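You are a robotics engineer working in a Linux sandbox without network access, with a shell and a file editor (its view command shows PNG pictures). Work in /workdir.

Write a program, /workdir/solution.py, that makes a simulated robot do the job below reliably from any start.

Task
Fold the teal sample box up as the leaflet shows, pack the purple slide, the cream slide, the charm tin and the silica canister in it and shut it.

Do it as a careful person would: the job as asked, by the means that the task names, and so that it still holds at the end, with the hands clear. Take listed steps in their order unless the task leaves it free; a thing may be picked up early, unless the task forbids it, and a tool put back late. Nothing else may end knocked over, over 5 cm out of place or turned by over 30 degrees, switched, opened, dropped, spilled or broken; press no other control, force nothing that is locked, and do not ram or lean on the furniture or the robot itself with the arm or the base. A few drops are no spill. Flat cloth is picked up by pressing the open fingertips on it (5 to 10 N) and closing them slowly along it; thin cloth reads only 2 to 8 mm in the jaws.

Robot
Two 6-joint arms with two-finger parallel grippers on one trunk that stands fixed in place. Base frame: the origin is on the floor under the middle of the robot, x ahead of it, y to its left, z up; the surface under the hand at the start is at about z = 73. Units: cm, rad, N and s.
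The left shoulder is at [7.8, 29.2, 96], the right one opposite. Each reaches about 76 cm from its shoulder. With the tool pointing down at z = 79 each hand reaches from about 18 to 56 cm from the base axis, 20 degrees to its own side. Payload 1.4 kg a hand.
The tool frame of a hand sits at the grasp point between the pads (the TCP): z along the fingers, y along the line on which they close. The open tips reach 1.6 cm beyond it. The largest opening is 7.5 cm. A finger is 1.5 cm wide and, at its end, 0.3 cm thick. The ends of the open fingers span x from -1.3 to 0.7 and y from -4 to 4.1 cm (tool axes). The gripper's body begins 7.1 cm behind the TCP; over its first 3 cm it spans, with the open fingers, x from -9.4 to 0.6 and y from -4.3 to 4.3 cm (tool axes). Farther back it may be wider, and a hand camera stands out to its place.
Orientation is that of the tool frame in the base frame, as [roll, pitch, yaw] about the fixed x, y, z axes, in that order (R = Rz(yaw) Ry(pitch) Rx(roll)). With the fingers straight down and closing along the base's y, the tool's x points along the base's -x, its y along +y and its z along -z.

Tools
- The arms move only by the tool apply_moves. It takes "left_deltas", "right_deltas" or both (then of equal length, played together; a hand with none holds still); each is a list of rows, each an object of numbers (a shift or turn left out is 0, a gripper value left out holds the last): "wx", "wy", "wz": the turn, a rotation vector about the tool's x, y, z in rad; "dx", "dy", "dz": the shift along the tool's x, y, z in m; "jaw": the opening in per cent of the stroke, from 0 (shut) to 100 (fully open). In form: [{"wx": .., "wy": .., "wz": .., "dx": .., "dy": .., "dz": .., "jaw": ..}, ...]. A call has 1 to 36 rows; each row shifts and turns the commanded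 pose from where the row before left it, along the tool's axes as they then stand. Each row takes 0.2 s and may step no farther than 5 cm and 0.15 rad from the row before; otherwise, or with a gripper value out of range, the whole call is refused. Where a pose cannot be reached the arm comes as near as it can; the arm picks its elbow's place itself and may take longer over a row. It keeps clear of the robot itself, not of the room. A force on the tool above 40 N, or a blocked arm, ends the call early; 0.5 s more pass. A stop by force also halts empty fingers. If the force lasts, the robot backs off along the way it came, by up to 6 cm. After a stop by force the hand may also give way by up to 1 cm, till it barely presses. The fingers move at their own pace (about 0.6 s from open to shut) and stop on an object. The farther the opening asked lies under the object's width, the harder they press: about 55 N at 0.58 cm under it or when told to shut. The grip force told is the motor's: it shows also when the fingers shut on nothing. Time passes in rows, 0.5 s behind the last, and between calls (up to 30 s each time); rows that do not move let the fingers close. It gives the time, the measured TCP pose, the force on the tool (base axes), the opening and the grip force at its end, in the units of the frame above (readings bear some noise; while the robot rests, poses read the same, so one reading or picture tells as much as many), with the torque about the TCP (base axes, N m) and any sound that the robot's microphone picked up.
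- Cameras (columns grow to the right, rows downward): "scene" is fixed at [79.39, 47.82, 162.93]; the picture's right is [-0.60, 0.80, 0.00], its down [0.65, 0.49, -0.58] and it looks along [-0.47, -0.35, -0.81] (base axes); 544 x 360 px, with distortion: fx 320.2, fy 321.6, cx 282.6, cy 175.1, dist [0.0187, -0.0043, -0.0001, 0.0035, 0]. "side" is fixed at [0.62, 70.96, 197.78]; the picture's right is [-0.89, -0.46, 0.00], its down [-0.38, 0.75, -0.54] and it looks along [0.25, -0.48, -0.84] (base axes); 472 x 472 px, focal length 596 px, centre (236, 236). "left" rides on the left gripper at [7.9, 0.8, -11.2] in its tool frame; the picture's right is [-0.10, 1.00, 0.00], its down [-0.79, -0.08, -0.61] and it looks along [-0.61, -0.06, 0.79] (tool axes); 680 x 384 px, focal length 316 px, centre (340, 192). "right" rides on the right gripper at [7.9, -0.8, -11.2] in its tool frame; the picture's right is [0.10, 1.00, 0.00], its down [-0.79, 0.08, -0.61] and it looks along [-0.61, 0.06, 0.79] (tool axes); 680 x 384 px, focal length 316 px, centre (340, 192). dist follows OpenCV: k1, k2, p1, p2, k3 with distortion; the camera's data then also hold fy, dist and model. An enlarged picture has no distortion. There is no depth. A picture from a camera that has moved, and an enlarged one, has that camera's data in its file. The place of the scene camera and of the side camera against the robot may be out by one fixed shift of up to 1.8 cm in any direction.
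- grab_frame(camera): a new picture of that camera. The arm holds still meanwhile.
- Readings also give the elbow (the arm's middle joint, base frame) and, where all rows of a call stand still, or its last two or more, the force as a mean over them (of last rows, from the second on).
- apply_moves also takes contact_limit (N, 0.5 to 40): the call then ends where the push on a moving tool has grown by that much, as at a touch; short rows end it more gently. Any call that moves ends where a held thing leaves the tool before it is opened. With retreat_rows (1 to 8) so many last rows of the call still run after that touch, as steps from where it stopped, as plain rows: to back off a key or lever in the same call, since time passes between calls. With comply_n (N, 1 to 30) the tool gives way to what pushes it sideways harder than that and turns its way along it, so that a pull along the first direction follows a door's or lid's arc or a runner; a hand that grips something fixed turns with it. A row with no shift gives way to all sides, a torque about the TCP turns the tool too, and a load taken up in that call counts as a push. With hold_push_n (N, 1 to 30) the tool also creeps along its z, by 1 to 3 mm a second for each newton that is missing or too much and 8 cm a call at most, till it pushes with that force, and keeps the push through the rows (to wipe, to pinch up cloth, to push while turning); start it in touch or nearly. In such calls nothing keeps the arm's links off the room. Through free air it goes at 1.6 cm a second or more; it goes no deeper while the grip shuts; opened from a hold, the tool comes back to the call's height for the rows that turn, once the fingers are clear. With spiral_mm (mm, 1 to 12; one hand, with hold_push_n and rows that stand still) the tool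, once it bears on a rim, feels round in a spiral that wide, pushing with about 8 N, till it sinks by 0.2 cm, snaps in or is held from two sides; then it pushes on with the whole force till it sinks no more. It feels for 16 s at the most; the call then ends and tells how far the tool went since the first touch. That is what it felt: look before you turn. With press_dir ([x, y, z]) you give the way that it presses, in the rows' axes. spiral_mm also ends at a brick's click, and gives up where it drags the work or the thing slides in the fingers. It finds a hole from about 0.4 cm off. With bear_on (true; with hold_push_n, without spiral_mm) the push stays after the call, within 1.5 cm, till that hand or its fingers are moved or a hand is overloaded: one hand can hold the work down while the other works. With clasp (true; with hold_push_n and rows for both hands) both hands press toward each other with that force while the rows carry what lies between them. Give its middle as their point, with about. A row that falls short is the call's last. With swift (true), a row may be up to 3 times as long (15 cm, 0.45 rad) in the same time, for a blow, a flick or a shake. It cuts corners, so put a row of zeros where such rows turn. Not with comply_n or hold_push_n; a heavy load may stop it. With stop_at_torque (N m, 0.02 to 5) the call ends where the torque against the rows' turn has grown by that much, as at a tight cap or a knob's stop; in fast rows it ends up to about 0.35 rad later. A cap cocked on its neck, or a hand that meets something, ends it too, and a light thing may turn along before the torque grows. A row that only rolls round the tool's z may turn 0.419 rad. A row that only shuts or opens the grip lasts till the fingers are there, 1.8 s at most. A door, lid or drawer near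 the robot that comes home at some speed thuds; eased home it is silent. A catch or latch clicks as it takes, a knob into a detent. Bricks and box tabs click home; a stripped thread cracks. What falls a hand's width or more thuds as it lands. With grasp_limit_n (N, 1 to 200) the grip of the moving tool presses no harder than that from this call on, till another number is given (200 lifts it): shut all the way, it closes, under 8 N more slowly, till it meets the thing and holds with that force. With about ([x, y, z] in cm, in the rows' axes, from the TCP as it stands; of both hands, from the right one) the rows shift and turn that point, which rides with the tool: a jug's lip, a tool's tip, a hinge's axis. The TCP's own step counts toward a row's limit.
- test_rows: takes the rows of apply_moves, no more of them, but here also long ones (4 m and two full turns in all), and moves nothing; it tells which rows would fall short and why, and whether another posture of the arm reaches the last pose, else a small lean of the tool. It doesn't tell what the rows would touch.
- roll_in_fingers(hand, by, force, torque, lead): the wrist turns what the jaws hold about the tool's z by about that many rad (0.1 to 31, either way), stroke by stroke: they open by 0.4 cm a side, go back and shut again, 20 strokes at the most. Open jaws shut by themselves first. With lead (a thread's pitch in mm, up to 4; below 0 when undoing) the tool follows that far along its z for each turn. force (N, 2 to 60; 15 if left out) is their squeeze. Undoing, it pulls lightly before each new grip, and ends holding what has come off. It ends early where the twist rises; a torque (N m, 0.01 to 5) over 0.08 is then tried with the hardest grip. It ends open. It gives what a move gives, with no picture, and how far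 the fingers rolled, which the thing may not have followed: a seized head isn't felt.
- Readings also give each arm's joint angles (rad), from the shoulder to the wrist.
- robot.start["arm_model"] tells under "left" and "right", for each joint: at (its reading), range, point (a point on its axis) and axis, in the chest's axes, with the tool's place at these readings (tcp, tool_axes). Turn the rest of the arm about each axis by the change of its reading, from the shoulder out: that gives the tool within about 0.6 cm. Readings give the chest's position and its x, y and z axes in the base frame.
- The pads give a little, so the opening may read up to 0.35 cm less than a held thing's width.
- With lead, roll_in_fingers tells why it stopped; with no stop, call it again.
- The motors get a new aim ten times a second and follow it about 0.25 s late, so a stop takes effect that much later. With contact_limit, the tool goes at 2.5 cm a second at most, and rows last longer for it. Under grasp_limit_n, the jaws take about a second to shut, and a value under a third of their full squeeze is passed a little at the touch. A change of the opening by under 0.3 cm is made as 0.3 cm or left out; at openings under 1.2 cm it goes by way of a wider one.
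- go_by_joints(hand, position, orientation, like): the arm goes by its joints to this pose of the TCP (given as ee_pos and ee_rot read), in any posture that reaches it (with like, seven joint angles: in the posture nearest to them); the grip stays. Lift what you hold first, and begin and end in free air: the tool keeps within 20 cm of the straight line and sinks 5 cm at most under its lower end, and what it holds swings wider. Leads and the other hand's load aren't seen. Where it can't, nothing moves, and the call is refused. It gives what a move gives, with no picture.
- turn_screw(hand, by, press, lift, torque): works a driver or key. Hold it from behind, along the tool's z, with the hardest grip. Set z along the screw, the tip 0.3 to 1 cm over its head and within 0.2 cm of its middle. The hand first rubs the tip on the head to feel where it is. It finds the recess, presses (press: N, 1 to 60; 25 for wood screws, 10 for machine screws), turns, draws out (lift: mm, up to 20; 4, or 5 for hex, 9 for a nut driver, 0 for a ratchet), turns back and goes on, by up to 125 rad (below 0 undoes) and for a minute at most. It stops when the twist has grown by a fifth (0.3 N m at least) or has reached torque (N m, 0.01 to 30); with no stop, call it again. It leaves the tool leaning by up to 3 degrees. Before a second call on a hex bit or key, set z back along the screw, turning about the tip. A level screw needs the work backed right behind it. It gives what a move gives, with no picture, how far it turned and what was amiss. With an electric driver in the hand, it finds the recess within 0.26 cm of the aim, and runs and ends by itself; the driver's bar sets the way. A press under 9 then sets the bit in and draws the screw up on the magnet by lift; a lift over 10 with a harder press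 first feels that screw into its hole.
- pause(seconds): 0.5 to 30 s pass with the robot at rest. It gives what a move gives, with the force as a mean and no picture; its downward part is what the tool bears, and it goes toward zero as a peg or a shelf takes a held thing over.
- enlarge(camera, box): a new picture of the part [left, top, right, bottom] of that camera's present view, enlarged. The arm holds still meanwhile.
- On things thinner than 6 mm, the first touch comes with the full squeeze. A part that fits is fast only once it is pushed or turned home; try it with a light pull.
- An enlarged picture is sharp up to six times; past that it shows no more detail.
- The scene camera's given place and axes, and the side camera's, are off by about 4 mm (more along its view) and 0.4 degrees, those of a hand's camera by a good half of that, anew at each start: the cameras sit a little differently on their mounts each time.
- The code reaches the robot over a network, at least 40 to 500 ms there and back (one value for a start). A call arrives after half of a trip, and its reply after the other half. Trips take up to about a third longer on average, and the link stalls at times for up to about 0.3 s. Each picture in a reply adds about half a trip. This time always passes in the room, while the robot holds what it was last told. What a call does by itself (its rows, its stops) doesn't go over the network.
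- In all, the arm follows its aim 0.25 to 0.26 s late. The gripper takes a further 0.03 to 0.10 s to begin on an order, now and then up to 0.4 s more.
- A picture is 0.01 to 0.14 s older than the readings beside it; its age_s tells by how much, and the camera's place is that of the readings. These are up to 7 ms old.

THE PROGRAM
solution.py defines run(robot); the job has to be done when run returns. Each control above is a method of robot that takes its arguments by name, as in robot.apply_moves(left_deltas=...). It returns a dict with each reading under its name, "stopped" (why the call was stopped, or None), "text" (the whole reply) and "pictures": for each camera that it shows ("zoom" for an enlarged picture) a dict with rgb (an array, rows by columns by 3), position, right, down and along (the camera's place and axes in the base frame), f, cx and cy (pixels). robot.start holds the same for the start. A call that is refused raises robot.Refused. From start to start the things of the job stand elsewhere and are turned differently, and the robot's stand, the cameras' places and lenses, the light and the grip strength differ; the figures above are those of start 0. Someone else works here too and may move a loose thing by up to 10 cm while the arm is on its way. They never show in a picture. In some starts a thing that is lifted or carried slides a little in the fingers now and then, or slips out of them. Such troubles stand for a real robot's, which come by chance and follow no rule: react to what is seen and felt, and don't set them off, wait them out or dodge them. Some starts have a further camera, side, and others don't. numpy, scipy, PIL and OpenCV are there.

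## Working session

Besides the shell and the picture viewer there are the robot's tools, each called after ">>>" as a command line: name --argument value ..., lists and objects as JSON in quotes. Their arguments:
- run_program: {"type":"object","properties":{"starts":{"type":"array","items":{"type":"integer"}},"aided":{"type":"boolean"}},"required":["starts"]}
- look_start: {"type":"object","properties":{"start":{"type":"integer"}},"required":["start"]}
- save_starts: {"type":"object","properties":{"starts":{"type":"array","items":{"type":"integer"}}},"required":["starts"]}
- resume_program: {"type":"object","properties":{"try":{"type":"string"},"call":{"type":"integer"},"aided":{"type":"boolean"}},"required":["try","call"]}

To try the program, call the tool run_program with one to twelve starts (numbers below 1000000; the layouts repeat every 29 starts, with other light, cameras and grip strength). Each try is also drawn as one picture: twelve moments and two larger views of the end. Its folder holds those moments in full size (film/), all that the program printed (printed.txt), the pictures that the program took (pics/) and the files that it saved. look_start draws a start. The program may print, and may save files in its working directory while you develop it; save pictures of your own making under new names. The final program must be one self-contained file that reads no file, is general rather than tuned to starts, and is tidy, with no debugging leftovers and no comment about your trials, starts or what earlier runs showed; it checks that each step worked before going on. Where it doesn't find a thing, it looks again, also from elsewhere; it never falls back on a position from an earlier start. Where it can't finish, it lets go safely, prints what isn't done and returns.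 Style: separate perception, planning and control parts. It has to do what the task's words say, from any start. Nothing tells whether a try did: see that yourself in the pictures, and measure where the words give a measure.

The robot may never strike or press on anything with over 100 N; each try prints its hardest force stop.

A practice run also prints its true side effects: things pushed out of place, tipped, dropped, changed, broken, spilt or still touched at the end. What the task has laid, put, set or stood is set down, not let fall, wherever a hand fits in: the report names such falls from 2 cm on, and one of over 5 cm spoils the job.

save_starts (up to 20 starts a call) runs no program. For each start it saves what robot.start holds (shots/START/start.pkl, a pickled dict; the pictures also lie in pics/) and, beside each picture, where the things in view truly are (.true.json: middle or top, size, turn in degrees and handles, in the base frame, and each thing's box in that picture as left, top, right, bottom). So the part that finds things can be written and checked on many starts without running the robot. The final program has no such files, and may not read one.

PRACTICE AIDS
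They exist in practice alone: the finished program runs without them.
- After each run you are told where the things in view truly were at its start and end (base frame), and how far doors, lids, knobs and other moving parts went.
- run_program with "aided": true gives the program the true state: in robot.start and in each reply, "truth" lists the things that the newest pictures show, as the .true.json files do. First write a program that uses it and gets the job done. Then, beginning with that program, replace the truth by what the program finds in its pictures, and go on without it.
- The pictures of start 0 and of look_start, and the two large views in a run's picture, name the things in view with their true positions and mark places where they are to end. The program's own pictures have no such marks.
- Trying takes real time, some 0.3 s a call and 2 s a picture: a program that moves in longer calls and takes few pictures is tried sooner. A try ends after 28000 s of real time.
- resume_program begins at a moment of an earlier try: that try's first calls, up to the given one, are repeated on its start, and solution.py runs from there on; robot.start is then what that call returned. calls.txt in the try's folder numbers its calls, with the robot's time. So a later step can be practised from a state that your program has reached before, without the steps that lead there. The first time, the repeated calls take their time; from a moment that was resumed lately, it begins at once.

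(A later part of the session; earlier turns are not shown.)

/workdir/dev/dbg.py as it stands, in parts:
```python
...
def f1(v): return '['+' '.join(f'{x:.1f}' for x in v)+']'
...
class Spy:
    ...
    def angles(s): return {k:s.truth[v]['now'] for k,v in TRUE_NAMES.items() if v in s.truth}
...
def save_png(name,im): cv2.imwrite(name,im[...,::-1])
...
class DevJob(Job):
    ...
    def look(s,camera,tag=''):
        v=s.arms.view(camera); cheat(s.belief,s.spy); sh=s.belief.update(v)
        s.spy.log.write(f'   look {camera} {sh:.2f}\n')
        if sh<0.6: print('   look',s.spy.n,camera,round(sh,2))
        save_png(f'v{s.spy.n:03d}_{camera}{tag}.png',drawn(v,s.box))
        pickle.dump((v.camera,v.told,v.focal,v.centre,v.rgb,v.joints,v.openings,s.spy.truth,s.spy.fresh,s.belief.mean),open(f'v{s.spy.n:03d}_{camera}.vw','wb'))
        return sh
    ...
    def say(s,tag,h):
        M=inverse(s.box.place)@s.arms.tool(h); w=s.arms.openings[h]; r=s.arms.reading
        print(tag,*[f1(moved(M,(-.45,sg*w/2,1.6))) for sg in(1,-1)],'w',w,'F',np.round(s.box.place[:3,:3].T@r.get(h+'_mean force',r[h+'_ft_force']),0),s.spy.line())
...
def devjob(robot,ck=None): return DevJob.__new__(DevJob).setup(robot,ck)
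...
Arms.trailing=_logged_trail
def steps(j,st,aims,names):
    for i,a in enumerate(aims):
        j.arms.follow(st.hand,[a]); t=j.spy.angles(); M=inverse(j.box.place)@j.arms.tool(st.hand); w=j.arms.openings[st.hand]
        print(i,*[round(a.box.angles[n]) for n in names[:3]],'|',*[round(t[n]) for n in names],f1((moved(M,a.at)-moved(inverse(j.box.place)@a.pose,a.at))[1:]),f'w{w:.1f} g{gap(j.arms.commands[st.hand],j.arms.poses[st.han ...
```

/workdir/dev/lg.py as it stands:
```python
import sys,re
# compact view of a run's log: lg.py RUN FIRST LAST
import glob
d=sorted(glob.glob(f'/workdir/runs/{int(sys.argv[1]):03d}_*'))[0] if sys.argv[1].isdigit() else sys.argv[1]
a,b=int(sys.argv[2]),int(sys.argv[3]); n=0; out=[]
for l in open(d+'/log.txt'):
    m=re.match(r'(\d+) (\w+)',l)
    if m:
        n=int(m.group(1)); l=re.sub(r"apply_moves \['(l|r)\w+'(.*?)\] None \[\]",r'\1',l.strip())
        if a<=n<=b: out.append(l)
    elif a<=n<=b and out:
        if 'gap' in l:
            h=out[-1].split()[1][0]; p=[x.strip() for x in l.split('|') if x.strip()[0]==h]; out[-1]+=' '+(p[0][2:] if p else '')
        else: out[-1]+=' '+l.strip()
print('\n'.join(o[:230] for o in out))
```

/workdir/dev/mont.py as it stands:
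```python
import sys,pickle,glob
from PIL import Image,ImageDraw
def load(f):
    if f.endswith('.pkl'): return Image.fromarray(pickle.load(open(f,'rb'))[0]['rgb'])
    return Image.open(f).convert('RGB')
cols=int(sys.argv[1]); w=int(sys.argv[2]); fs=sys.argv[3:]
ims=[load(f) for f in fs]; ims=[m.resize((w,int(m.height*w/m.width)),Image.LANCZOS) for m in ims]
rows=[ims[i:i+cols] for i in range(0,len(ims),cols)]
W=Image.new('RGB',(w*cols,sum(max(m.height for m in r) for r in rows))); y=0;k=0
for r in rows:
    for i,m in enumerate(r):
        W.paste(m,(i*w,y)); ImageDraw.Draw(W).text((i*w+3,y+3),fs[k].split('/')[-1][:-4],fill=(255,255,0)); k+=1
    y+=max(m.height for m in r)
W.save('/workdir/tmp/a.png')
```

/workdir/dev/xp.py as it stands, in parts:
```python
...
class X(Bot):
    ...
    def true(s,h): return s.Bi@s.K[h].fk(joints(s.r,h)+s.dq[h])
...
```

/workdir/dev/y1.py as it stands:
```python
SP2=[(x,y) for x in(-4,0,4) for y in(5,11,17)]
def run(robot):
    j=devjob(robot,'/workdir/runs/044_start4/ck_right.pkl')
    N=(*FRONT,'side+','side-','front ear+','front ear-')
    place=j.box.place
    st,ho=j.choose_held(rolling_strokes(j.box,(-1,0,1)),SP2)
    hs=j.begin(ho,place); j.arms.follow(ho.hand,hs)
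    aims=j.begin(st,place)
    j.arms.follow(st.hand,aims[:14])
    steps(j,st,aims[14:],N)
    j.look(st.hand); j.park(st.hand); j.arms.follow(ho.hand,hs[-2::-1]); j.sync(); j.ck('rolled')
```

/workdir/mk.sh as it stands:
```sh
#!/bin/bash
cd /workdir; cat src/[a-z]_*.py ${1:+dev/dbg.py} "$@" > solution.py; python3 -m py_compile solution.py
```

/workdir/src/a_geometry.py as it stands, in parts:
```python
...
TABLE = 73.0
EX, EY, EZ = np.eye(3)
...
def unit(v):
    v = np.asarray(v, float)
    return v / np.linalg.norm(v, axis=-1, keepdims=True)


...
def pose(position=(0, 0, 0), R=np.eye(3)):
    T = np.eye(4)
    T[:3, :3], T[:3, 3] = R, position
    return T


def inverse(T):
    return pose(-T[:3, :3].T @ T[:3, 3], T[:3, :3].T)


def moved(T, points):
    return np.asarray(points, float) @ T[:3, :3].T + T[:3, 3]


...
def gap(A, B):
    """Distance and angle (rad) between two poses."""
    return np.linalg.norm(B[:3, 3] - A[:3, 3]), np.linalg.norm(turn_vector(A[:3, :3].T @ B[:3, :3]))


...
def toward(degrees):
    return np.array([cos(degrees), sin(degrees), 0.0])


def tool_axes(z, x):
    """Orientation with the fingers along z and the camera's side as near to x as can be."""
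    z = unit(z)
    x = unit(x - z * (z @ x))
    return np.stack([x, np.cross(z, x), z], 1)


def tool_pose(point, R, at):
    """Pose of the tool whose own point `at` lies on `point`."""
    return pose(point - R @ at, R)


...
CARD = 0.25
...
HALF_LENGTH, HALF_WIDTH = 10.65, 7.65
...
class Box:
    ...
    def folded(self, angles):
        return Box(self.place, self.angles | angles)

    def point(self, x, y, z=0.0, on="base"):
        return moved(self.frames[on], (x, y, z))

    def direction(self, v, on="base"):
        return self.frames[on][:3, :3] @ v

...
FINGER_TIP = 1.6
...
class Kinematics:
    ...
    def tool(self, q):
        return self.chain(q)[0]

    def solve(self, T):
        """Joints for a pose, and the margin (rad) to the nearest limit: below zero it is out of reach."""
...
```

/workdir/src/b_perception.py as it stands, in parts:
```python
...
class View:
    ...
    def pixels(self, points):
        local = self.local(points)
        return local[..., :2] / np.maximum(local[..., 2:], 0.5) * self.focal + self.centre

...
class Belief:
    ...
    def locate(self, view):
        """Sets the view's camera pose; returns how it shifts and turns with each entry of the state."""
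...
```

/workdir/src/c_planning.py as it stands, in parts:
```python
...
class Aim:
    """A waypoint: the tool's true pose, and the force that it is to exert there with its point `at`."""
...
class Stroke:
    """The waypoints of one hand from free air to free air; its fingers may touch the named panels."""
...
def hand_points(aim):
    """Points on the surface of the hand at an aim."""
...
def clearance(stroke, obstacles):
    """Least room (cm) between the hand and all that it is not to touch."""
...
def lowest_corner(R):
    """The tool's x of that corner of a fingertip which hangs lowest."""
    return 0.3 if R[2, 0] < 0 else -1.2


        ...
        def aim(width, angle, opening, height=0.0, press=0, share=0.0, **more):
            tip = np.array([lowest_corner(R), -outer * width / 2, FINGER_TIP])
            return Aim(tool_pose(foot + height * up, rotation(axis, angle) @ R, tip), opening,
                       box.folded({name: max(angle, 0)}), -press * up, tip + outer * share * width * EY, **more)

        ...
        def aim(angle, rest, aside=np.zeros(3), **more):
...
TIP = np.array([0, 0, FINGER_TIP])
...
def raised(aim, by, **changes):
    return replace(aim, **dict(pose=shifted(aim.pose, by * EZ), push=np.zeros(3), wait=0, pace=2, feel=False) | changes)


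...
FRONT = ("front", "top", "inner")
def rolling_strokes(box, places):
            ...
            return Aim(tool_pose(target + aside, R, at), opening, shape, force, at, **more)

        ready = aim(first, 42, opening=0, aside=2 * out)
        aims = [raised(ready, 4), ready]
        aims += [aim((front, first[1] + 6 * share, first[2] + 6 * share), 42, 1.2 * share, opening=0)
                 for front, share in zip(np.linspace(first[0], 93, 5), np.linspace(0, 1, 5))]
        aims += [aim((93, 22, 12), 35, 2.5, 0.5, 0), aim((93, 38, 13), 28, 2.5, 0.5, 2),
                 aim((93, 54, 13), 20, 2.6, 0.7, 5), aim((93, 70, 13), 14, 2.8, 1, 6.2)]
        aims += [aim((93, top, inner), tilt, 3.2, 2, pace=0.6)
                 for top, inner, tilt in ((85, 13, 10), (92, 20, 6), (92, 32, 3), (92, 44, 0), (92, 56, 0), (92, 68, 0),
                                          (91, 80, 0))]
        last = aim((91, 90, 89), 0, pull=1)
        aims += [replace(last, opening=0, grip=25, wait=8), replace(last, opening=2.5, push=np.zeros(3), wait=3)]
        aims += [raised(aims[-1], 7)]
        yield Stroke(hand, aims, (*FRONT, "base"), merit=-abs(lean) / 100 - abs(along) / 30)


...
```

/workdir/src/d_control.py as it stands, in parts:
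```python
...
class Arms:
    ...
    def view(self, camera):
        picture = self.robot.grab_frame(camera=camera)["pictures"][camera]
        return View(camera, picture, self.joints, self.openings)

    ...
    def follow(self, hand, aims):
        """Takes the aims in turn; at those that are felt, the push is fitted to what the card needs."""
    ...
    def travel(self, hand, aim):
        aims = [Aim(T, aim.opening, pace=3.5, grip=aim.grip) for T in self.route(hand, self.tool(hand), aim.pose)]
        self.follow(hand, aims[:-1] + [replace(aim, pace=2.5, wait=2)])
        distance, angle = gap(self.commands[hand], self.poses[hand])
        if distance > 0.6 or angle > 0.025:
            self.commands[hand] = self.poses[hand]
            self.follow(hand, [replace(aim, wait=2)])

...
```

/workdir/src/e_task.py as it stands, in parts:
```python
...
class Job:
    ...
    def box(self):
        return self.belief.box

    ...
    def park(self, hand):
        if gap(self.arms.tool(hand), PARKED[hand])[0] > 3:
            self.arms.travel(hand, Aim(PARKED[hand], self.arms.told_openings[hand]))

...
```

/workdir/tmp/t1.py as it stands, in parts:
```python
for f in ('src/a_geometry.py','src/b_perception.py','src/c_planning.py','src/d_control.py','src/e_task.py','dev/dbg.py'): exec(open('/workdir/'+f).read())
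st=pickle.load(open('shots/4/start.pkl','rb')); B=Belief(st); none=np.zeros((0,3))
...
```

>>> resume_program --try "044_start4" --call 268 --aided true

```text
start 4: the program ran to its end; ended at 820 s after 21 calls; force stops 0; side effects: none; picture: runs/045_start4/film.png
truly, at the start (base frame, cm): teal sample box middle [41.2, 5.8, 73.1], turned -179.0 degrees; purple slide middle [29.1, 44.7, 75.2], turned -108.0 degrees; teal sample box inside top [41.2, 5.6, 73.3], turned -179.0 degrees; cream slide middle [52.5, 45.4, 75.2], turned 34.0 degrees; charm tin middle [26.9, -25.5, 74.1], turned 13.0 degrees; silica canister middle [43.0, -36.8, 74.5], turned 57.0 degrees; teal sample box inner wall middle [41.0, 22.9, 73.1], turned to -0.0 degrees (shut 90.0, open 0.0); teal sample box right front ear middle [27.5, 15.8, 73.1], turned to -0.0 degrees (shut 90.0, open 0.0); teal sample box wall top middle [41.0, 19.7, 73.1], turned to -0.0 degrees (shut 90.0, open 0.0); teal sample box front wall middle [41.1, 16.4, 73.1], turned to -0.0 degrees (shut 90.0, open 0.0); teal sample box right side middle [27.6, 5.6, 73.1], turned to 0.0 degrees (shut 90.0, open 0.0); teal sample box right back ear middle [27.8, -4.7, 73.1], turned to 0.0 degrees (shut 90.0, open 0.0); teal sample box right lid wing middle [29.1, -15.5, 73.1], turned to 0.0 degrees (shut 90.0, open 0.0); teal sample box left front ear middle [54.7, 16.2, 73.1], turned to -0.0 degrees (shut 90.0, open 0.0); teal sample box back wall middle [41.4, -4.8, 73.1], turned to -0.0 degrees (shut 90.0, open 0.0); teal sample box lid middle [41.5, -14.9, 73.1], turned to -0.0 degrees (shut 90.0, open 0.0)
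truly, at the end (base frame, cm): teal sample box middle [40.6, 6.8, 73.2], turned -177.0 degrees; purple slide middle [29.1, 44.7, 75.2], turned -108.0 degrees; teal sample box inside top [40.6, 6.6, 73.3], turned -177.0 degrees; cream slide middle [52.5, 45.4, 75.2], turned 34.0 degrees; charm tin middle [26.9, -25.5, 74.1], turned 13.0 degrees; silica canister middle [43.0, -36.8, 74.5], turned 57.0 degrees; teal sample box left back ear middle [49.0, -0.9, 76.3], turned to 75.6 degrees (shut 90.0, open 0.0); teal sample box back wall middle [41.1, -3.8, 73.2], turned to -0.0 degrees (shut 90.0, open 0.0); teal sample box right back ear middle [33.2, -1.4, 76.2], turned to 79.4 degrees (shut 90.0, open 0.0); teal sample box left side middle [51.5, 7.3, 76.1], turned to 85.6 degrees (shut 90.0, open 0.0); teal sample box lid middle [41.6, -13.9, 73.1], turned to 0.0 degrees (shut 90.0, open 0.0); teal sample box right side middle [29.9, 6.3, 76.1], turned to 88.6 degrees (shut 90.0, open 0.0); teal sample box inner wall middle [40.2, 15.7, 80.2], turned to 34.3 degrees (shut 90.0, open 0.0); teal sample box left lid wing middle [54.0, -13.7, 73.2], turned to 0.1 degrees (shut 90.0, open 0.0); teal sample box left front ear middle [48.3, 14.8, 76.3], turned to 83.8 degrees (shut 90.0, open 0.0); teal sample box right front ear middle [32.5, 14.0, 76.2], turned to 86.2 degrees (shut 90.0, open 0.0)
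truly, parts that move: teal sample box inner wall turns from 90 (shut) to 0 (open) degrees: -0 at the start, -0 to 64.3 on the way, 34.3 at the end; teal sample box right front ear turns from 90 (shut) to 0 (open) degrees: -0 at the start, -0 to 96.5 on the way, 86.2 at the end; teal sample box wall top turns from 90 (shut) to 0 (open) degrees: -0 at the start, -0 to 95.7 on the way, 55.1 at the end; teal sample box front wall turns from 90 (shut) to 0 (open) degrees: -0 at the start, -0 to 90.6 on the way, 51.2 at the end; teal sample box right side turns from 90 (shut) to 0 (open) degrees: 0 at the start, 0 to 90 on the way, 88.6 at the end; teal sample box right back ear turns from 90 (shut) to 0 (open) degrees: 0 at the start, 0 to 79.8 on the way, 79.4 at the end; teal sample box right lid wing turns from 90 (shut) to 0 (open) degrees: 0 at the start, 0 to 0.1 on the way, 0.1 at the end; teal sample box left front ear turns from 90 (shut) to 0 (open) degrees: -0 at the start, -0 to 97.8 on the way, 83.8 at the end
0 93 92 44 | 90 81 40 88 88 94 94 [-0.2 1.6] w3.7 g2.5
1 93 92 56 | 90 86 46 88 89 93 93 [-0.2 1.8] w3.0 g2.6
   call 280 stopped in row 1 (left hand): the held thing left the tool; the commanded pose is now the measured one []
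2 93 92 68 | 90 93 55 88 90 92 92 [-0.6 2.3] w2.1 g0.0
3 93 91 80 | 90 95 64 88 90 90 90 [-0.1 2.3] w1.6 g2.7
4 91 90 89 | 90 95 64 88 90 90 90 [0.2 2.3] w1.5 g2.4
5 91 90 89 | 89 96 56 90 90 90 90 [0.5 1.4] w2.5 g1.7
6 91 90 89 | 88 88 53 90 90 90 90 [0.8 -1.0] w2.5 g1.3
   look 285 left 0.31
   call 286 stopped in row 3 (left hand): the held thing left the tool; the commanded pose is now the measured one []
 289 [40.6 6.8 -177.0] front=51? top=55? inner=34 s+=89 s-=86 fe+=86 fe-=84 be+=79 be-=76
CK rolled call 289
```

```bash
cd /workdir && python3 dev/lg.py 45 276 289 | cut -c1-230 | sed -e 's/be+=.*be-=[0-9?]*//'; tail -22 runs/045_start4/calls.txt | cut -c1-200; python3 dev/mont.py 2 640 runs/045_start4/v285_left.png runs/045_start4/film/0[789]*.png
```

```text
276 l [41.1 6.0 -178.0] front=91 top=75 inner=16 s+=88? s-=87 fe+=96 fe-=98  gap 1.3 1d F[-2.6 4.1 4.3] w4.91
277 l [41.1 6.0 -178.0] front=91 top=76 inner=32 s+=88? s-=87 fe+=96 fe-=95  gap 2.3 2d F[-3.4 4.5 8.2] w4.22
278 l [41.1 6.0 -178.0] front=90 top=81 inner=40 s+=88? s-=88 fe+=94 fe-=94  gap 2.5 2d F[3.2 3.5 9.7] w3.66
279 l [41.1 6.0 -178.0] front=90 top=86 inner=46 s+=88? s-=89 fe+=93 fe-=93  gap 2.6 3d F[0.8 2.7 10.7] w2.98
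280 apply_moves ['left_deltas'] stopped in row 1 (left hand): the held thing left the tool; the commanded pose is now the measured one [] [41.1 6.1 -178.0] front=90 top=93 inner=55 s+=88? s-=90 fe+=92 fe-=92  
281 l [41.0 6.0 -178.0] front=90 top=95 inner=64 s+=88? s-=90 fe+=90 fe-=90  gap 2.7 3d F[-2.6 5.7 12.0] w1.57
282 l [41.0 6.0 -178.0] front=90 top=95 inner=64 s+=88? s-=90 fe+=90 fe-=90  gap 2.4 2d F[2.0 1.7 11.9] w1.54
283 l [41.0 6.0 -178.0] front=89 top=96 inner=56 s+=90 s-=90? fe+=90 fe-=90  gap 1.7 3d F[1.1 0.3 5.4] w2.5
284 l [40.6 6.5 -177.0] t14 front=88 top=88 inner=53 back=10 lid=3 s+=90 s-=90? fe+=90 fe-=90  gap 1.3 2d F[0.6 0.4 -2.6] w2.53 look left 0.31
286 apply_moves ['left_deltas'] stopped in row 3 (left hand): the held thing left the tool; the commanded pose is now the measured one [] [40.6 6.8 -177.0] front=51 top=55 inner=34 s+=89 s-=90? fe+=86 fe-=84  
287 l [40.6 6.8 -177.0] front=51? top=55? inner=34? s+=89 s-=86 fe+=86 fe-=84?  gap 0.2 0d F[2.0 -0.0 1.0] w2.46
288 r [40.6 6.8 -177.0] front=51? top=55? inner=34 s+=89 s-=86 fe+=86 fe-=84  gap 7.0 12d F[3.0 1.2 -0.8] w5.95
268 773.8 s grab_frame
269 779.1 s apply_moves
270 779.2 s test_rows
271 783.2 s apply_moves
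272 783.2 s grab_frame
273 787.5 s apply_moves
274 790.1 s apply_moves
275 790.2 s grab_frame
276 798.1 s apply_moves
277 800.0 s apply_moves
278 801.2 s apply_moves
279 802.5 s apply_moves
280 803.9 s apply_moves
281 805.5 s apply_moves
282 808.0 s apply_moves
283 809.4 s apply_moves
284 810.8 s apply_moves
285 810.9 s grab_frame
286 812.6 s apply_moves
287 815.4 s apply_moves
288 819.9 s apply_moves
289 820.0 s grab_frame
```

View /workdir/tmp/a.png

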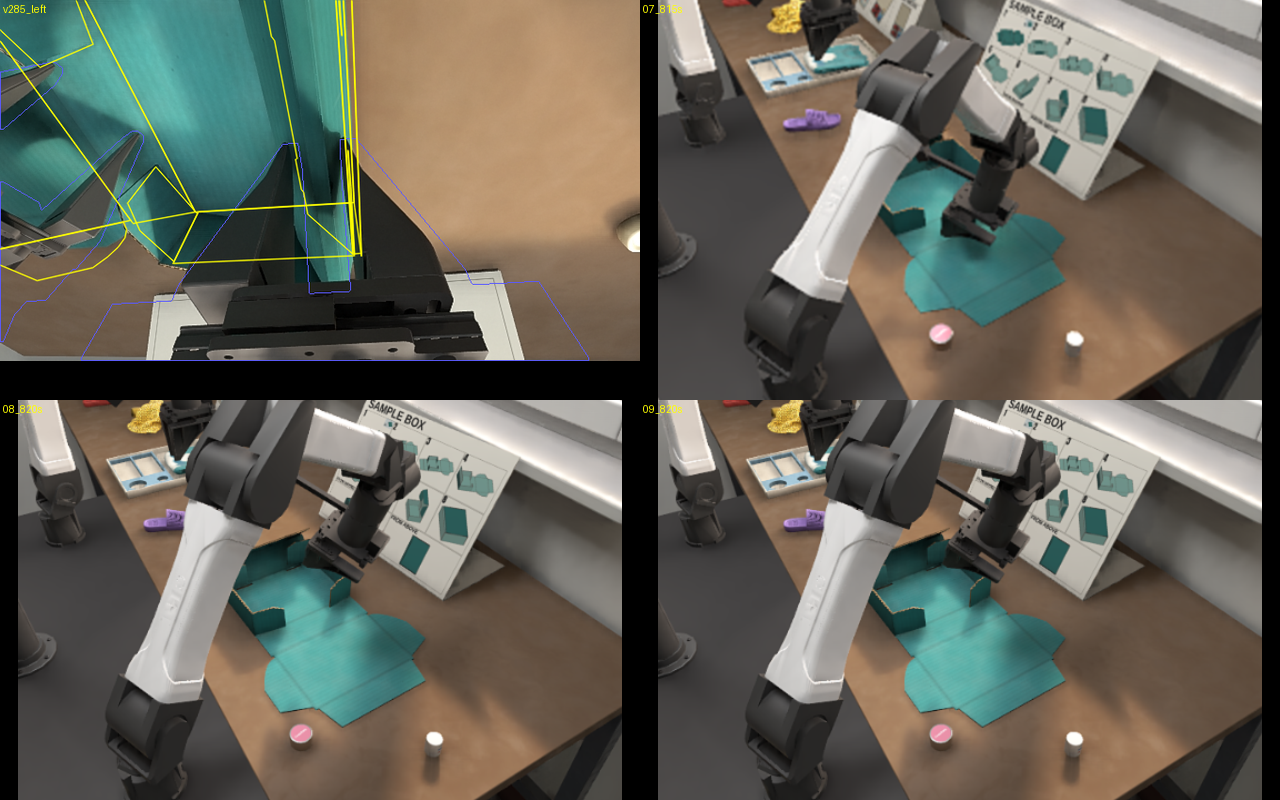

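```bash
cd /workdir && python3 - <<'EOF'
import json,glob
seen=set()
for f in sorted(glob.glob('shots/4/pics/*.true.json')+glob.glob('shots/4/*.true.json')+glob.glob('shots/1/pics/*.true.json')):
    d=json.load(open(f))
    for t in (d if isinstance(d,list) else d.get('things',[])):
        if t['name'] not in seen and any(k in t['name'] for k in('inner','top','flap','box lid')) or (t['name']=='teal sample box' and t['name'] not in seen):
            seen.add(t['name']); print(json.dumps(t)[:700])
EOF
```

```text
{"name": "teal sample box", "centre": [41.2, 4.8, 73.1], "size": [21.3, 15.3, 0.3], "yaw": 161.0, "tilt": 0, "foot_top_z": [73.0, 73.3], "box": [204, 37, 337, 207]}
{"name": "teal sample box lid", "centre": [34.3, -14.8, 73.1], "moves": "turns", "axis": [-0.94, 0.33, 0.0], "pivot": [36.7, -8.0, 73.1], "now": -0.0, "shut_open": [90.0, 0.0], "box": [7, 0, 162, 179]}
{"name": "teal sample box lid flap", "centre": [31.1, -23.9, 73.1], "handles": [[30.5, -25.6, 73.1]], "moves": "turns", "axis": [-0.94, 0.33, 0.0], "pivot": [32.0, -21.5, 73.1], "now": -0.0, "shut_open": [90.0, 0.0], "box": [0, 0, 52, 157]}
{"name": "teal sample box wall top", "centre": [45.8, 17.9, 73.1], "moves": "turns", "axis": [0.94, -0.33, 0.0], "pivot": [45.7, 17.6, 73.1], "now": -0.0, "shut_open": [90.0, 0.0], "box": [341, 85, 387, 213]}
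{"name": "teal sample box inner wall", "centre": [41.0, 22.9, 73.1], "handles": [[40.9, 25.0, 73.1]], "moves": "turns", "axis": [1.0, 0.01, 0.0], "pivot": [41.0, 20.0, 73.1], "now": -0.0, "shut_open": [90.0, 0.0], "box": [312, 36, 377, 210]}
```

```bash
cd /workdir && python3 - <<'EOF'
p='src/c_planning.py'; s=open(p).read()
s=s.replace("aims += [aim((93, top, inner), tilt, 3.2, 2, pace=0.6)\n                 for top, inner, tilt in ((85, 13, 10), (92, 20, 6), (92, 32, 3), (92, 44, 0), (92, 56, 0), (92, 68, 0),\n                                          (91, 80, 0))]",
"aims += [aim((91, 80, inner), tilt, 5, 1.5, pace=0.6, feel=True)\n                 for inner, tilt in ((18, 10), (28, 6), (40, 3), (52, 0), (64, 0), (76, 0), (86, 0))]")
s=s.replace("last = aim((91, 90, 89), 0, pull=1)","last = aim((91, 88, 90), 0, pull=1)")
s=s.replace("replace(last, opening=0, grip=25, wait=8), replace(last, opening=2.5, push=np.zeros(3), wait=3)]","replace(last, opening=0, wait=6), replace(last, opening=2.5, push=np.zeros(3), wait=3)]")
open(p,'w').write(s)
p='dev/dbg.py'; s=open(p).read()
a=s.index("def steps(")
s=s[:a]+'''def steps(j,st,aims,names):
    orig=j.arms.pass_through; k=[0]
    def pt(hand,batch):
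        for a in batch:
            orig(hand,[a]); t=j.spy.angles(); M=inverse(j.box.place)@j.arms.tool(hand); w=j.arms.openings[hand]
            print(k[0],*[round(a.box.angles[n]) for n in names[:3]],'|',*[round(t[n]) for n in names],f1((moved(M,a.at)-moved(inverse(j.box.place)@a.pose,a.at))),f'w{w:.1f} G{j.arms.reading[hand+"_grasp_force"]:.0f} P{np.linalg.norm(a.push):.1f} g{gap(j.arms.commands[hand],j.arms.poses[hand])[0]:.1f}'); k[0]+=1
    j.arms.pass_through=pt
    try: j.arms.follow(st.hand,aims)
    finally: del j.arms.pass_through
'''
open(p,'w').write(s)
EOF
sed -i 's/aims\[:14\]/aims[:10]/; s/aims\[14:\]/aims[10:]/' dev/y1.py; ./mk.sh dev/y1.py
```

```text
(no output)
```

>>> resume_program --try "044_start4" --call 268 --aided true

```text
start 4: the program ran to its end; ended at 823 s after 25 calls; force stops 0; side effects: none; picture: runs/046_start4/film.png
truly, at the start (base frame, cm): teal sample box middle [41.2, 5.8, 73.1], turned -179.0 degrees; purple slide middle [29.1, 44.7, 75.2], turned -108.0 degrees; teal sample box inside top [41.2, 5.6, 73.3], turned -179.0 degrees; cream slide middle [52.5, 45.4, 75.2], turned 34.0 degrees; charm tin middle [26.9, -25.5, 74.1], turned 13.0 degrees; silica canister middle [43.0, -36.8, 74.5], turned 57.0 degrees; teal sample box inner wall middle [41.0, 22.9, 73.1], turned to -0.0 degrees (shut 90.0, open 0.0); teal sample box right front ear middle [27.5, 15.8, 73.1], turned to -0.0 degrees (shut 90.0, open 0.0); teal sample box wall top middle [41.0, 19.7, 73.1], turned to -0.0 degrees (shut 90.0, open 0.0); teal sample box front wall middle [41.1, 16.4, 73.1], turned to -0.0 degrees (shut 90.0, open 0.0); teal sample box right side middle [27.6, 5.6, 73.1], turned to 0.0 degrees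 (shut 90.0, open 0.0); teal sample box right back ear middle [27.8, -4.7, 73.1], turned to 0.0 degrees (shut 90.0, open 0.0); teal sample box right lid wing middle [29.1, -15.5, 73.1], turned to 0.0 degrees (shut 90.0, open 0.0); teal sample box left front ear middle [54.7, 16.2, 73.1], turned to -0.0 degrees (shut 90.0, open 0.0); teal sample box back wall middle [41.4, -4.8, 73.1], turned to -0.0 degrees (shut 90.0, open 0.0); teal sample box lid middle [41.5, -14.9, 73.1], turned to -0.0 degrees (shut 90.0, open 0.0)
truly, at the end (base frame, cm): teal sample box middle [40.3, 6.3, 73.1], turned -178.0 degrees; purple slide middle [29.1, 44.7, 75.2], turned -108.0 degrees; teal sample box inside top [40.3, 6.1, 73.3], turned -178.0 degrees; cream slide middle [52.5, 45.4, 75.2], turned 34.0 degrees; charm tin middle [26.9, -25.5, 74.1], turned 13.0 degrees; silica canister middle [43.0, -36.8, 74.5], turned 57.0 degrees; teal sample box left back ear middle [48.6, -1.5, 76.3], turned to 75.9 degrees (shut 90.0, open 0.0); teal sample box back wall middle [40.6, -4.3, 73.1], turned to 0.0 degrees (shut 90.0, open 0.0); teal sample box right back ear middle [32.7, -1.8, 76.2], turned to 79.2 degrees (shut 90.0, open 0.0); teal sample box left side middle [51.2, 6.7, 76.1], turned to 84.9 degrees (shut 90.0, open 0.0); teal sample box lid middle [41.0, -14.4, 73.1], turned to -0.0 degrees (shut 90.0, open 0.0); teal sample box inner wall middle [40.0, 15.1, 80.2], turned to 36.5 degrees (shut 90.0, open 0.0); teal sample box right side middle [29.6, 6.0, 76.1], turned to 88.6 degrees (shut 90.0, open 0.0); teal sample box left lid wing middle [53.4, -14.4, 73.2], turned to 0.1 degrees (shut 90.0, open 0.0); teal sample box left front ear middle [48.0, 14.2, 76.3],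 turned to 83.2 degrees (shut 90.0, open 0.0); teal sample box right front ear middle [32.3, 13.6, 76.2], turned to 86.2 degrees (shut 90.0, open 0.0)
truly, parts that move: teal sample box inner wall turns from 90 (shut) to 0 (open) degrees: -0 at the start, -0 to 70.7 on the way, 36.5 at the end; teal sample box right front ear turns from 90 (shut) to 0 (open) degrees: -0 at the start, -0 to 104.8 on the way, 86.2 at the end; teal sample box wall top turns from 90 (shut) to 0 (open) degrees: -0 at the start, -0 to 97.5 on the way, 55 at the end; teal sample box front wall turns from 90 (shut) to 0 (open) degrees: -0 at the start, -0 to 91 on the way, 51.2 at the end; teal sample box right side turns from 90 (shut) to 0 (open) degrees: 0 at the start, 0 to 90.3 on the way, 88.6 at the end; teal sample box right back ear turns from 90 (shut) to 0 (open) degrees: 0 at the start, 0 to 79.7 on the way, 79.2 at the end; teal sample box right lid wing turns from 90 (shut) to 0 (open) degrees: 0 at the start, 0 to 0.1 on the way, 0.1 at the end; teal sample box left front ear turns from 90 (shut) to 0 (open) degrees: -0 at the start, -0 to 98.8 on the way, 83.2 at the end
0 93 70 13 | 91 67 18 88 85 103 99 [-1.3 -0.4 0.3] w6.2 G0 P3.0 g1.8
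1 91 80 18 | 91 74 23 88 87 96 98 [0.2 -0.2 0.2] w4.9 G0 P5.2 g1.4
2 91 80 28 | 91 74 29 88 88 96 97 [0.2 -0.2 0.5] w4.6 G2 P6.0 g1.9
3 91 80 40 | 90 89 34 88 89 93 93 [0.2 -0.2 -0.3] w4.3 G0 P7.5 g1.5
4 91 80 52 | 90 96 35 88 90 92 92 [-1.1 -0.0 0.0] w3.9 G2 P6.6 g2.1
   call 282 stopped in row 1 (left hand): the held thing left the tool; the commanded pose is now the measured one []
5 91 80 64 | 90 98 45 88 90 91 91 [-1.1 -0.4 0.5] w3.1 G5 P6.4 g0.0
   call 283 stopped in row 3 (left hand): the held thing left the tool; the commanded pose is now the measured one []
6 91 80 76 | 90 97 55 90 90 90 90 [-1.0 2.0 0.7] w2.5 G2 P7.6 g1.9
7 91 80 86 | 89 96 66 90 90 90 90 [-1.0 2.4 0.9] w1.9 G8 P5.7 g1.4
8 91 88 90 | 89 92 71 90 90 90 90 [-1.1 2.4 1.2] w1.8 G51 P1.0 g2.1
9 91 88 90 | 89 93 63 90 90 90 90 [-0.7 1.3 0.8] w2.5 G1 P0.0 g1.7
10 91 88 90 | 87 82 55 90 90 90 89 [-0.2 0.9 -0.8] w2.5 G3 P0.0 g1.2
   look 289 left 0.37
   call 290 stopped in row 3 (left hand): the held thing left the tool; the commanded pose is now the measured one []
 293 [40.3 6.3 -178.0] front=51? top=55? inner=36 s+=89 s-=85 fe+=86 fe-=83 be+=79 be-=76
CK rolled call 293
```

```bash
cd /workdir && python3 - <<'EOF'
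p='src/c_planning.py'; s=open(p).read()
a=s.index("        aims += [aim((91, 80, inner), tilt, 5, 1.5"); b=s.index("        yield Stroke(hand, aims, (*FRONT")
s=s[:a]+'''        aims += [aim((91, 80, inner), tilt, 5, 1.5, pace=0.6, feel=True) for inner, tilt in ((18, 10), (30, 6), (45, 3))]
        shut = box.folded(dict.fromkeys(FRONT, 90))

        def astride(height, opening, press=0, **more):
            at = np.array([lowest_corner(upright), -leading * opening / 2, FINGER_TIP])
            target = box.point(-along, -HALF_WIDTH - CARD / 2, CARD + height)
            return Aim(tool_pose(target, upright, at), opening, shut, -press * up, at * (1, 0, 1), **more)

        aims += [astride(1.5, 3.9, 7, pace=0.6), astride(0, 3.6, 9, pace=0.6, wait=1), astride(0.3, 3.6, wait=1),
                 replace(astride(0.3, 0.9, wait=8, grip=25), opening=0), astride(0.3, 1.0, wait=1)]
        aims += [replace(aims[-1], opening=3.5, wait=3)]
        aims += [raised(aims[-1], 7)]
'''+s[b:]
open(p,'w').write(s)
EOF
./mk.sh dev/y1.py
```

```text
(no output)
```

>>> resume_program --try "044_start4" --call 268 --aided true

```text
start 4: the program ran to its end; ended at 822 s after 23 calls; force stops 0; side effects: none; picture: runs/047_start4/film.png
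truly, at the start (base frame, cm): teal sample box middle [41.2, 5.8, 73.1], turned -179.0 degrees; purple slide middle [29.1, 44.7, 75.2], turned -108.0 degrees; teal sample box inside top [41.2, 5.6, 73.3], turned -179.0 degrees; cream slide middle [52.5, 45.4, 75.2], turned 34.0 degrees; charm tin middle [26.9, -25.5, 74.1], turned 13.0 degrees; silica canister middle [43.0, -36.8, 74.5], turned 57.0 degrees; teal sample box inner wall middle [41.0, 22.9, 73.1], turned to -0.0 degrees (shut 90.0, open 0.0); teal sample box right front ear middle [27.5, 15.8, 73.1], turned to -0.0 degrees (shut 90.0, open 0.0); teal sample box wall top middle [41.0, 19.7, 73.1], turned to -0.0 degrees (shut 90.0, open 0.0); teal sample box front wall middle [41.1, 16.4, 73.1], turned to -0.0 degrees (shut 90.0, open 0.0); teal sample box right side middle [27.6, 5.6, 73.1], turned to 0.0 degrees (shut 90.0, open 0.0); teal sample box right back ear middle [27.8, -4.7, 73.1], turned to 0.0 degrees (shut 90.0, open 0.0); teal sample box right lid wing middle [29.1, -15.5, 73.1], turned to 0.0 degrees (shut 90.0, open 0.0); teal sample box left front ear middle [54.7, 16.2, 73.1], turned to -0.0 degrees (shut 90.0, open 0.0); teal sample box back wall middle [41.4, -4.8, 73.1], turned to -0.0 degrees (shut 90.0, open 0.0); teal sample box lid middle [41.5, -14.9, 73.1], turned to -0.0 degrees (shut 90.0, open 0.0)
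truly, at the end (base frame, cm): teal sample box middle [41.1, 6.0, 73.1], turned -178.0 degrees; purple slide middle [29.1, 44.7, 75.2], turned -108.0 degrees; teal sample box inside top [41.1, 5.8, 73.3], turned -178.0 degrees; cream slide middle [52.5, 45.4, 75.2], turned 34.0 degrees; charm tin middle [26.9, -25.5, 74.1], turned 13.0 degrees; silica canister middle [43.0, -36.8, 74.5], turned 57.0 degrees; teal sample box left back ear middle [49.1, -1.8, 76.1], turned to 75.7 degrees (shut 90.0, open 0.0); teal sample box right back ear middle [33.6, -2.1, 76.1], turned to 79.7 degrees (shut 90.0, open 0.0); teal sample box back wall middle [41.4, -4.6, 73.1], turned to -0.0 degrees (shut 90.0, open 0.0); teal sample box left side middle [51.8, 6.3, 76.1], turned to 89.9 degrees (shut 90.0, open 0.0); teal sample box wall top middle [40.9, 13.3, 79.2], turned to 69.5 degrees (shut 90.0, open 0.0); teal sample box lid middle [41.7, -14.7, 73.1], turned to 0.0 degrees (shut 90.0, open 0.0); teal sample box right side middle [30.5, 5.7, 76.1], turned to 90.2 degrees (shut 90.0, open 0.0); teal sample box inner wall middle [40.9, 12.9, 76.4], turned to 109.1 degrees (shut 90.0, open 0.0); teal sample box front wall middle [40.9, 13.7, 76.1], turned to 89.9 degrees (shut 90.0, open 0.0); teal sample box left front ear middle [48.6, 13.5, 76.1], turned to 89.6 degrees (shut 90.0, open 0.0)
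truly, parts that move: teal sample box inner wall turns from 90 (shut) to 0 (open) degrees: -0 at the start, -0 to 109.5 on the way, 109.1 at the end; teal sample box right front ear turns from 90 (shut) to 0 (open) degrees: -0 at the start, -0 to 104.6 on the way, 89.6 at the end; teal sample box wall top turns from 90 (shut) to 0 (open) degrees: -0 at the start, -0 to 98 on the way, 69.5 at the end; teal sample box front wall turns from 90 (shut) to 0 (open) degrees: -0 at the start, -0 to 91 on the way, 89.9 at the end; teal sample box right side turns from 90 (shut) to 0 (open) degrees: 0 at the start, 0 to 90.2 on the way, 90.2 at the end; teal sample box right back ear turns from 90 (shut) to 0 (open) degrees: 0 at the start, 0 to 79.7 on the way, 79.7 at the end; teal sample box right lid wing turns from 90 (shut) to 0 (open) degrees: 0 at the start, 0 to 0.1 on the way, 0.1 at the end; teal sample box left front ear turns from 90 (shut) to 0 (open) degrees: -0 at the start, -0 to 98.9 on the way, 89.6 at the end
0 93 70 13 | 91 67 17 86 86 103 99 [-1.3 -0.4 0.3] w6.2 G0 P3.0 g1.8
1 91 80 18 | 91 74 23 87 86 96 98 [0.1 -0.3 0.2] w4.9 G0 P5.2 g1.3
2 91 80 30 | 91 74 30 87 86 96 97 [0.2 -0.2 0.6] w4.6 G1 P5.9 g1.9
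3 91 80 45 | 90 97 29 90 86 91 91 [0.2 -0.1 -0.2] w4.3 G2 P7.5 g1.5
4 90 90 90 | 90 98 51 90 86 90 90 [-0.7 -0.2 -0.4] w3.8 G2 P7.0 g1.9
5 90 90 90 | 90 98 56 90 86 90 90 [-0.5 -0.1 -0.0] w3.5 G2 P9.0 g2.5
6 90 90 90 | 90 97 56 90 86 90 90 [-0.5 -0.1 -0.0] w3.5 G3 P0.0 g0.5
7 90 90 90 | 89 78 92 90 86 90 90 [-0.6 0.3 0.1] w1.9 G21 P0.0 g0.7
   call 285 stopped in row 2 (left hand): the held thing left the tool; the commanded pose is now the measured one []
8 90 90 90 | 90 69 110 90 86 90 90 [-0.2 -0.2 -0.0] w1.1 G3 P0.0 g0.0
9 90 90 90 | 90 69 109 90 86 90 90 [0.0 -0.1 -0.1] w3.5 G0 P0.0 g0.2
10 90 90 90 | 90 69 109 90 86 90 90 [0.2 -0.1 -0.5] w3.5 G0 P0.0 g0.5
 291 [41.1 6.0 -178.0] front=90 top=70 inner=109 s+=90 s-=90 fe+=90? fe-=90 be+=80 be-=76
CK rolled call 291
```

```bash
cd /workdir && cat > dev/y1.py <<'EOF'
def run(robot):
    j=devjob(robot,'/workdir/runs/047_start4/ck_rolled.pkl'); box=j.box; h='left'; j.park('right')
    R=tool_axes(-EZ,box.direction(EX))
    def A(y,z,o,f=0,R=R,x=0,**k): return Aim(tool_pose(box.point(x,y,z),R,TIP),o,box,-f*EZ,TIP,**k)
    j.arms.travel(h,A(-7.3,10,3.5)); j.look(h); j.arms.follow(h,[A(-7.3,.7,3.5,wait=2)]); j.say('down',h); j.look(h)
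    j.arms.follow(h,[A(-7.3,.7,0,wait=6)]); j.say('pinch',h); print(j.arms.reading['text'][-400:])
    j.arms.follow(h,[A(-7.3,.7,3.5,wait=3),A(-7.3,8,3.5)]); j.say('open',h); j.look(h)
    R2=tool_axes(-EZ,box.direction(-EY))
    j.arms.follow(h,[A(-7.0,7,2,R=R2)])
    for f in(3,8,14,20):
        j.arms.follow(h,[A(-7.0,6.3,2,f,R=R2,wait=2)]); j.say(f'press{f}',h)
    j.arms.follow(h,[A(-7.0,9,2,R=R2)]); j.say('off',h)
EOF
./mk.sh dev/y1.py
```

```text
(no output)
```

>>> resume_program --try "047_start4" --call 291 --aided true

```text
start 4: the program ran to its end; ended at 857 s after 16 calls; force stops 0; side effects: none; picture: runs/048_start4/film.png
truly, at the start (base frame, cm): teal sample box middle [41.2, 5.8, 73.1], turned -179.0 degrees; purple slide middle [29.1, 44.7, 75.2], turned -108.0 degrees; teal sample box inside top [41.2, 5.6, 73.3], turned -179.0 degrees; cream slide middle [52.5, 45.4, 75.2], turned 34.0 degrees; charm tin middle [26.9, -25.5, 74.1], turned 13.0 degrees; silica canister middle [43.0, -36.8, 74.5], turned 57.0 degrees; teal sample box inner wall middle [41.0, 22.9, 73.1], turned to -0.0 degrees (shut 90.0, open 0.0); teal sample box right front ear middle [27.5, 15.8, 73.1], turned to -0.0 degrees (shut 90.0, open 0.0); teal sample box wall top middle [41.0, 19.7, 73.1], turned to -0.0 degrees (shut 90.0, open 0.0); teal sample box front wall middle [41.1, 16.4, 73.1], turned to -0.0 degrees (shut 90.0, open 0.0); teal sample box right side middle [27.6, 5.6, 73.1], turned to 0.0 degrees (shut 90.0, open 0.0); teal sample box right back ear middle [27.8, -4.7, 73.1], turned to 0.0 degrees (shut 90.0, open 0.0); teal sample box right lid wing middle [29.1, -15.5, 73.1], turned to 0.0 degrees (shut 90.0,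 open 0.0); teal sample box left front ear middle [54.7, 16.2, 73.1], turned to -0.0 degrees (shut 90.0, open 0.0); teal sample box back wall middle [41.4, -4.8, 73.1], turned to -0.0 degrees (shut 90.0, open 0.0); teal sample box lid middle [41.5, -14.9, 73.1], turned to -0.0 degrees (shut 90.0, open 0.0)
truly, at the end (base frame, cm): teal sample box middle [41.1, 5.6, 73.2], turned -178.0 degrees; purple slide middle [29.1, 44.7, 75.2], turned -108.0 degrees; teal sample box inside top [41.1, 5.5, 73.3], turned -178.0 degrees; cream slide middle [52.5, 45.4, 75.2], turned 34.0 degrees; charm tin middle [26.9, -25.5, 74.1], turned 13.0 degrees; silica canister middle [43.0, -36.8, 74.5], turned 57.0 degrees; teal sample box wall top middle [40.8, 13.0, 79.2], turned to 69.8 degrees (shut 90.0, open 0.0); teal sample box inner wall middle [40.9, 12.6, 76.4], turned to 108.3 degrees (shut 90.0, open 0.0); teal sample box front wall middle [40.8, 13.3, 76.1], turned to 89.8 degrees (shut 90.0, open 0.0); teal sample box right front ear middle [33.1, 12.7, 76.1], turned to 89.6 degrees (shut 90.0, open 0.0); teal sample box left front ear middle [48.6, 13.2, 76.1], turned to 89.6 degrees (shut 90.0, open 0.0); teal sample box right side middle [30.4, 5.3, 76.1], turned to 90.1 degrees (shut 90.0, open 0.0); teal sample box left side middle [51.7, 6.0, 76.1], turned to 89.8 degrees (shut 90.0, open 0.0); teal sample box right back ear middle [33.6, -2.5, 76.1], turned to 79.5 degrees (shut 90.0, open 0.0); teal sample box left back ear middle [49.1, -2.2, 76.1], turned to 75.5 degrees (shut 90.0, open 0.0); teal sample box back wall middle [41.4, -5.0, 73.2], turned to -0.0 degrees (shut 90.0, open 0.0)
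truly, parts that move: teal sample box inner wall turns from 90 (shut) to 0 (open) degrees: -0 at the start, -0 to 109.9 on the way, 108.3 at the end; teal sample box right front ear turns from 90 (shut) to 0 (open) degrees: -0 at the start, -0 to 104.6 on the way, 89.6 at the end; teal sample box wall top turns from 90 (shut) to 0 (open) degrees: -0 at the start, -0 to 98 on the way, 69.8 at the end; teal sample box front wall turns from 90 (shut) to 0 (open) degrees: -0 at the start, -0 to 91 on the way, 89.8 at the end; teal sample box right side turns from 90 (shut) to 0 (open) degrees: 0 at the start, 0 to 90.2 on the way, 90.1 at the end; teal sample box right back ear turns from 90 (shut) to 0 (open) degrees: 0 at the start, 0 to 79.7 on the way, 79.5 at the end; teal sample box right lid wing turns from 90 (shut) to 0 (open) degrees: 0 at the start, 0 to 0.1 on the way, 0.1 at the end; teal sample box left front ear turns from 90 (shut) to 0 (open) degrees: -0 at the start, -0 to 98.9 on the way, 89.6 at the end
down [-0.4 -9.0 1.0] [-0.4 -5.4 1.0] w 3.55 F [ 2. -0.  1.] [41.1 6.0 -178.0] front=90 top=70 inner=109 s+=90 s-=90 fe+=90 fe-=90 be+=80 be-=76
pinch [-0.4 -7.6 0.9] [-0.4 -6.7 0.9] w 0.83 F [-0.  0.  1.] [41.1 5.6 -178.0] front=90 top=70 inner=110 s+=90 s-=90 fe+=90 fe-=90 be+=80 be-=76
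0.5]
right_mean force: [1.05, -0.39, 0.08]
right_wrist_torque: [0.05, 0.0, -0.01]
right_gripper_width: 5.95
right_grasp_force: 0.1
right_joint angles: [-0.223, 0.066, 0.0, 1.845, 1.237, 1.529, -0.183]
right_elbow: [9.69, -30.8, 122.31]
left joints allow a turn about the tool's z of: [2.618, -1.571]
chest position: [0.01, -0.02, 96.01]
chest axes: [[1.0, 0.0, 0.0], [0.0, 1.0, 0.0], [0.0, 0.0, 1.0]]
open [-0.2 -9.0 7.6] [-0.1 -5.5 7.6] w 3.54 F [-3.  1. -2.] [41.1 5.6 -178.0] front=90 top=70 inner=109 s+=90 s-=90 fe+=90 fe-=90 be+=80 be-=76
press3 [-1.0 -7.1 6.5] [1.0 -7.1 6.5] w 2.03 F [-2.  1.  7.] [41.1 5.6 -178.0] front=90 top=70 inner=109 s+=90 s-=90 fe+=90 fe-=90 be+=80 be-=76
press8 [-1.0 -7.1 6.4] [1.1 -7.1 6.4] w 2.03 F [-1. -0. 11.] [41.1 5.6 -178.0] front=90 top=70 inner=109 s+=90 s-=90 fe+=90 fe-=90 be+=80 be-=76
press14 [-0.9 -7.0 6.3] [1.1 -7.0 6.3] w 2.03 F [-2.  1. 17.] [41.1 5.6 -178.0] front=90 top=70 inner=108 s+=90 s-=90 fe+=90 fe-=90 be+=80 be-=76
press20 [-0.9 -7.0 6.2] [1.2 -7.0 6.2] w 2.03 F [ 0. -1. 22.] [41.1 5.6 -178.0] front=90 top=70 inner=108 s+=90 s-=90 fe+=90 fe-=90 be+=80 be-=76
off [-0.9 -7.1 8.5] [1.1 -7.1 8.5] w 2.03 F [-1. -1.  1.] [41.1 5.6 -178.0] front=90 top=70 inner=108 s+=90 s-=90 fe+=90 fe-=90 be+=80 be-=76
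```

```bash
cd /workdir && ls runs/048_start4/pics | head; python3 dev/mont.py 2 680 $(ls runs/048_start4/pics/*left.png)
```

```text
347_scene.json
347_scene.png
351_left.json
351_left.png
353_left.json
353_left.png
356_left.json
356_left.png
```

View /workdir/tmp/a.png

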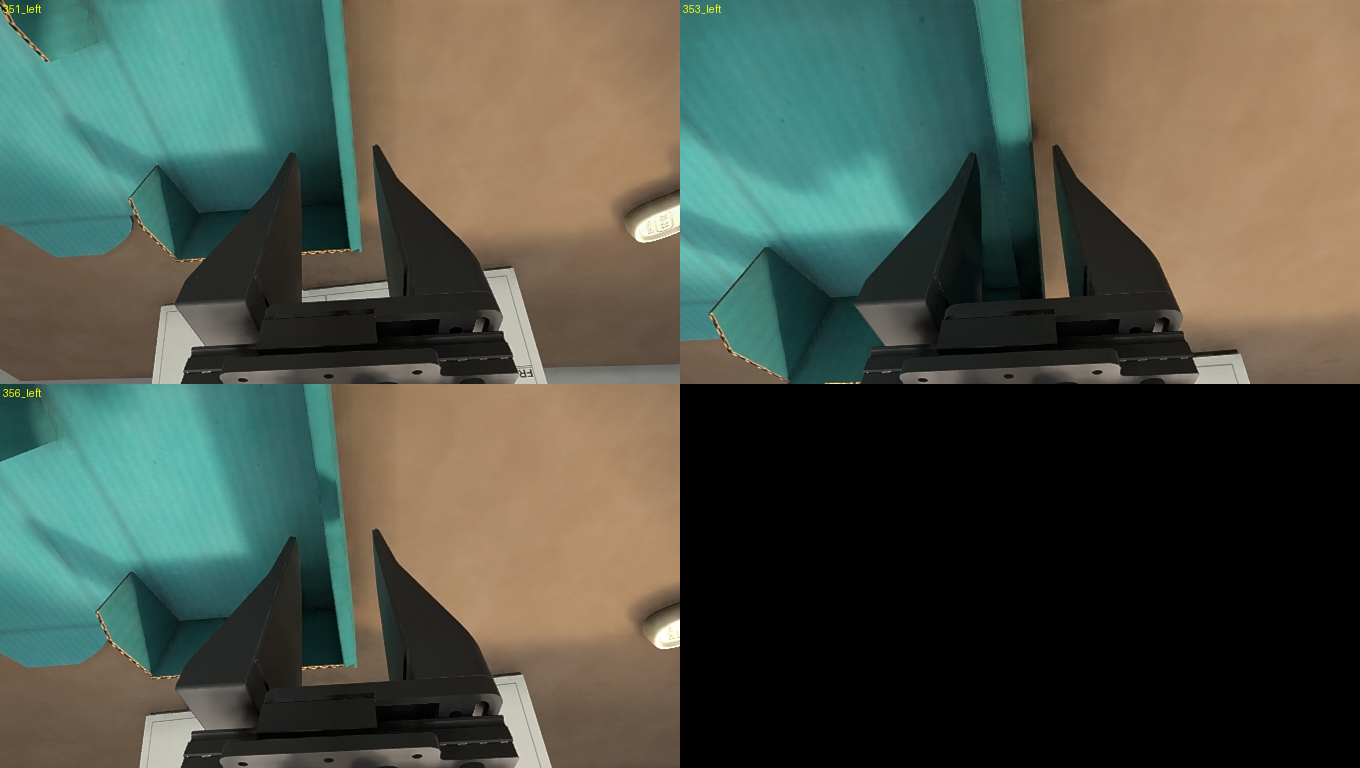

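```bash
cd /workdir && cat >> dev/dbg.py <<'EOF'
def closeup(j,h,target,direction,dist,name,half=2.5):
    """puts the hand camera at dist from target looking along direction, saves an enlarged picture"""
    v=j.arms.view(h); cam=inverse(j.arms.poses[h])@v.told; d=unit(direction); best=None
    for a in range(0,360,15):
        Rc=tool_axes(d,toward(a)); T=pose(target-d*dist,Rc)@inverse(cam); q,m=j.belief.arms[h].solve(T)
        st=Stroke(h,[Aim(T,7.5,j.box)]); c=clearance(st,j.obstacles); z=hand_points(st.aims[0])[:,2].min()-TABLE
        if m>0.05 and c>1.5 and z>1.5 and (best is None or m>best[0]): best=(m,T)
    if best is None: print('no closeup',name); return
    j.arms.travel(h,Aim(best[1],7.5)); v=j.arms.view(h); j.belief.locate(v); u=v.pixels(target); r=v.focal*half/dist
    z=j.spy.enlarge(camera=h,box=[int(u[0]-1.6*r),int(u[1]-r),int(u[0]+1.6*r),int(u[1]+r)]); save_png(name+'.png',z['pictures']['zoom']['rgb'])
EOF
cat > dev/y1.py <<'EOF'
def run(robot):
    j=devjob(robot,'/workdir/runs/047_start4/ck_rolled.pkl'); box=j.box; j.park('left')
    closeup(j,'right',box.point(5.8,-7,.3),box.direction((0,-1,-.8)),19,'c1',3.2)
    closeup(j,'right',box.point(-5.8,-7,.3),box.direction((-.6,-.6,-1)),19,'c2',3.2)
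EOF
./mk.sh dev/y1.py; ls runs/013_start4 | head -5; ls runs/013_start4/pics | wc -l
```

```text
c00.pkl
c01.pkl
c02.pkl
c03.pkl
c04.pkl
96
```

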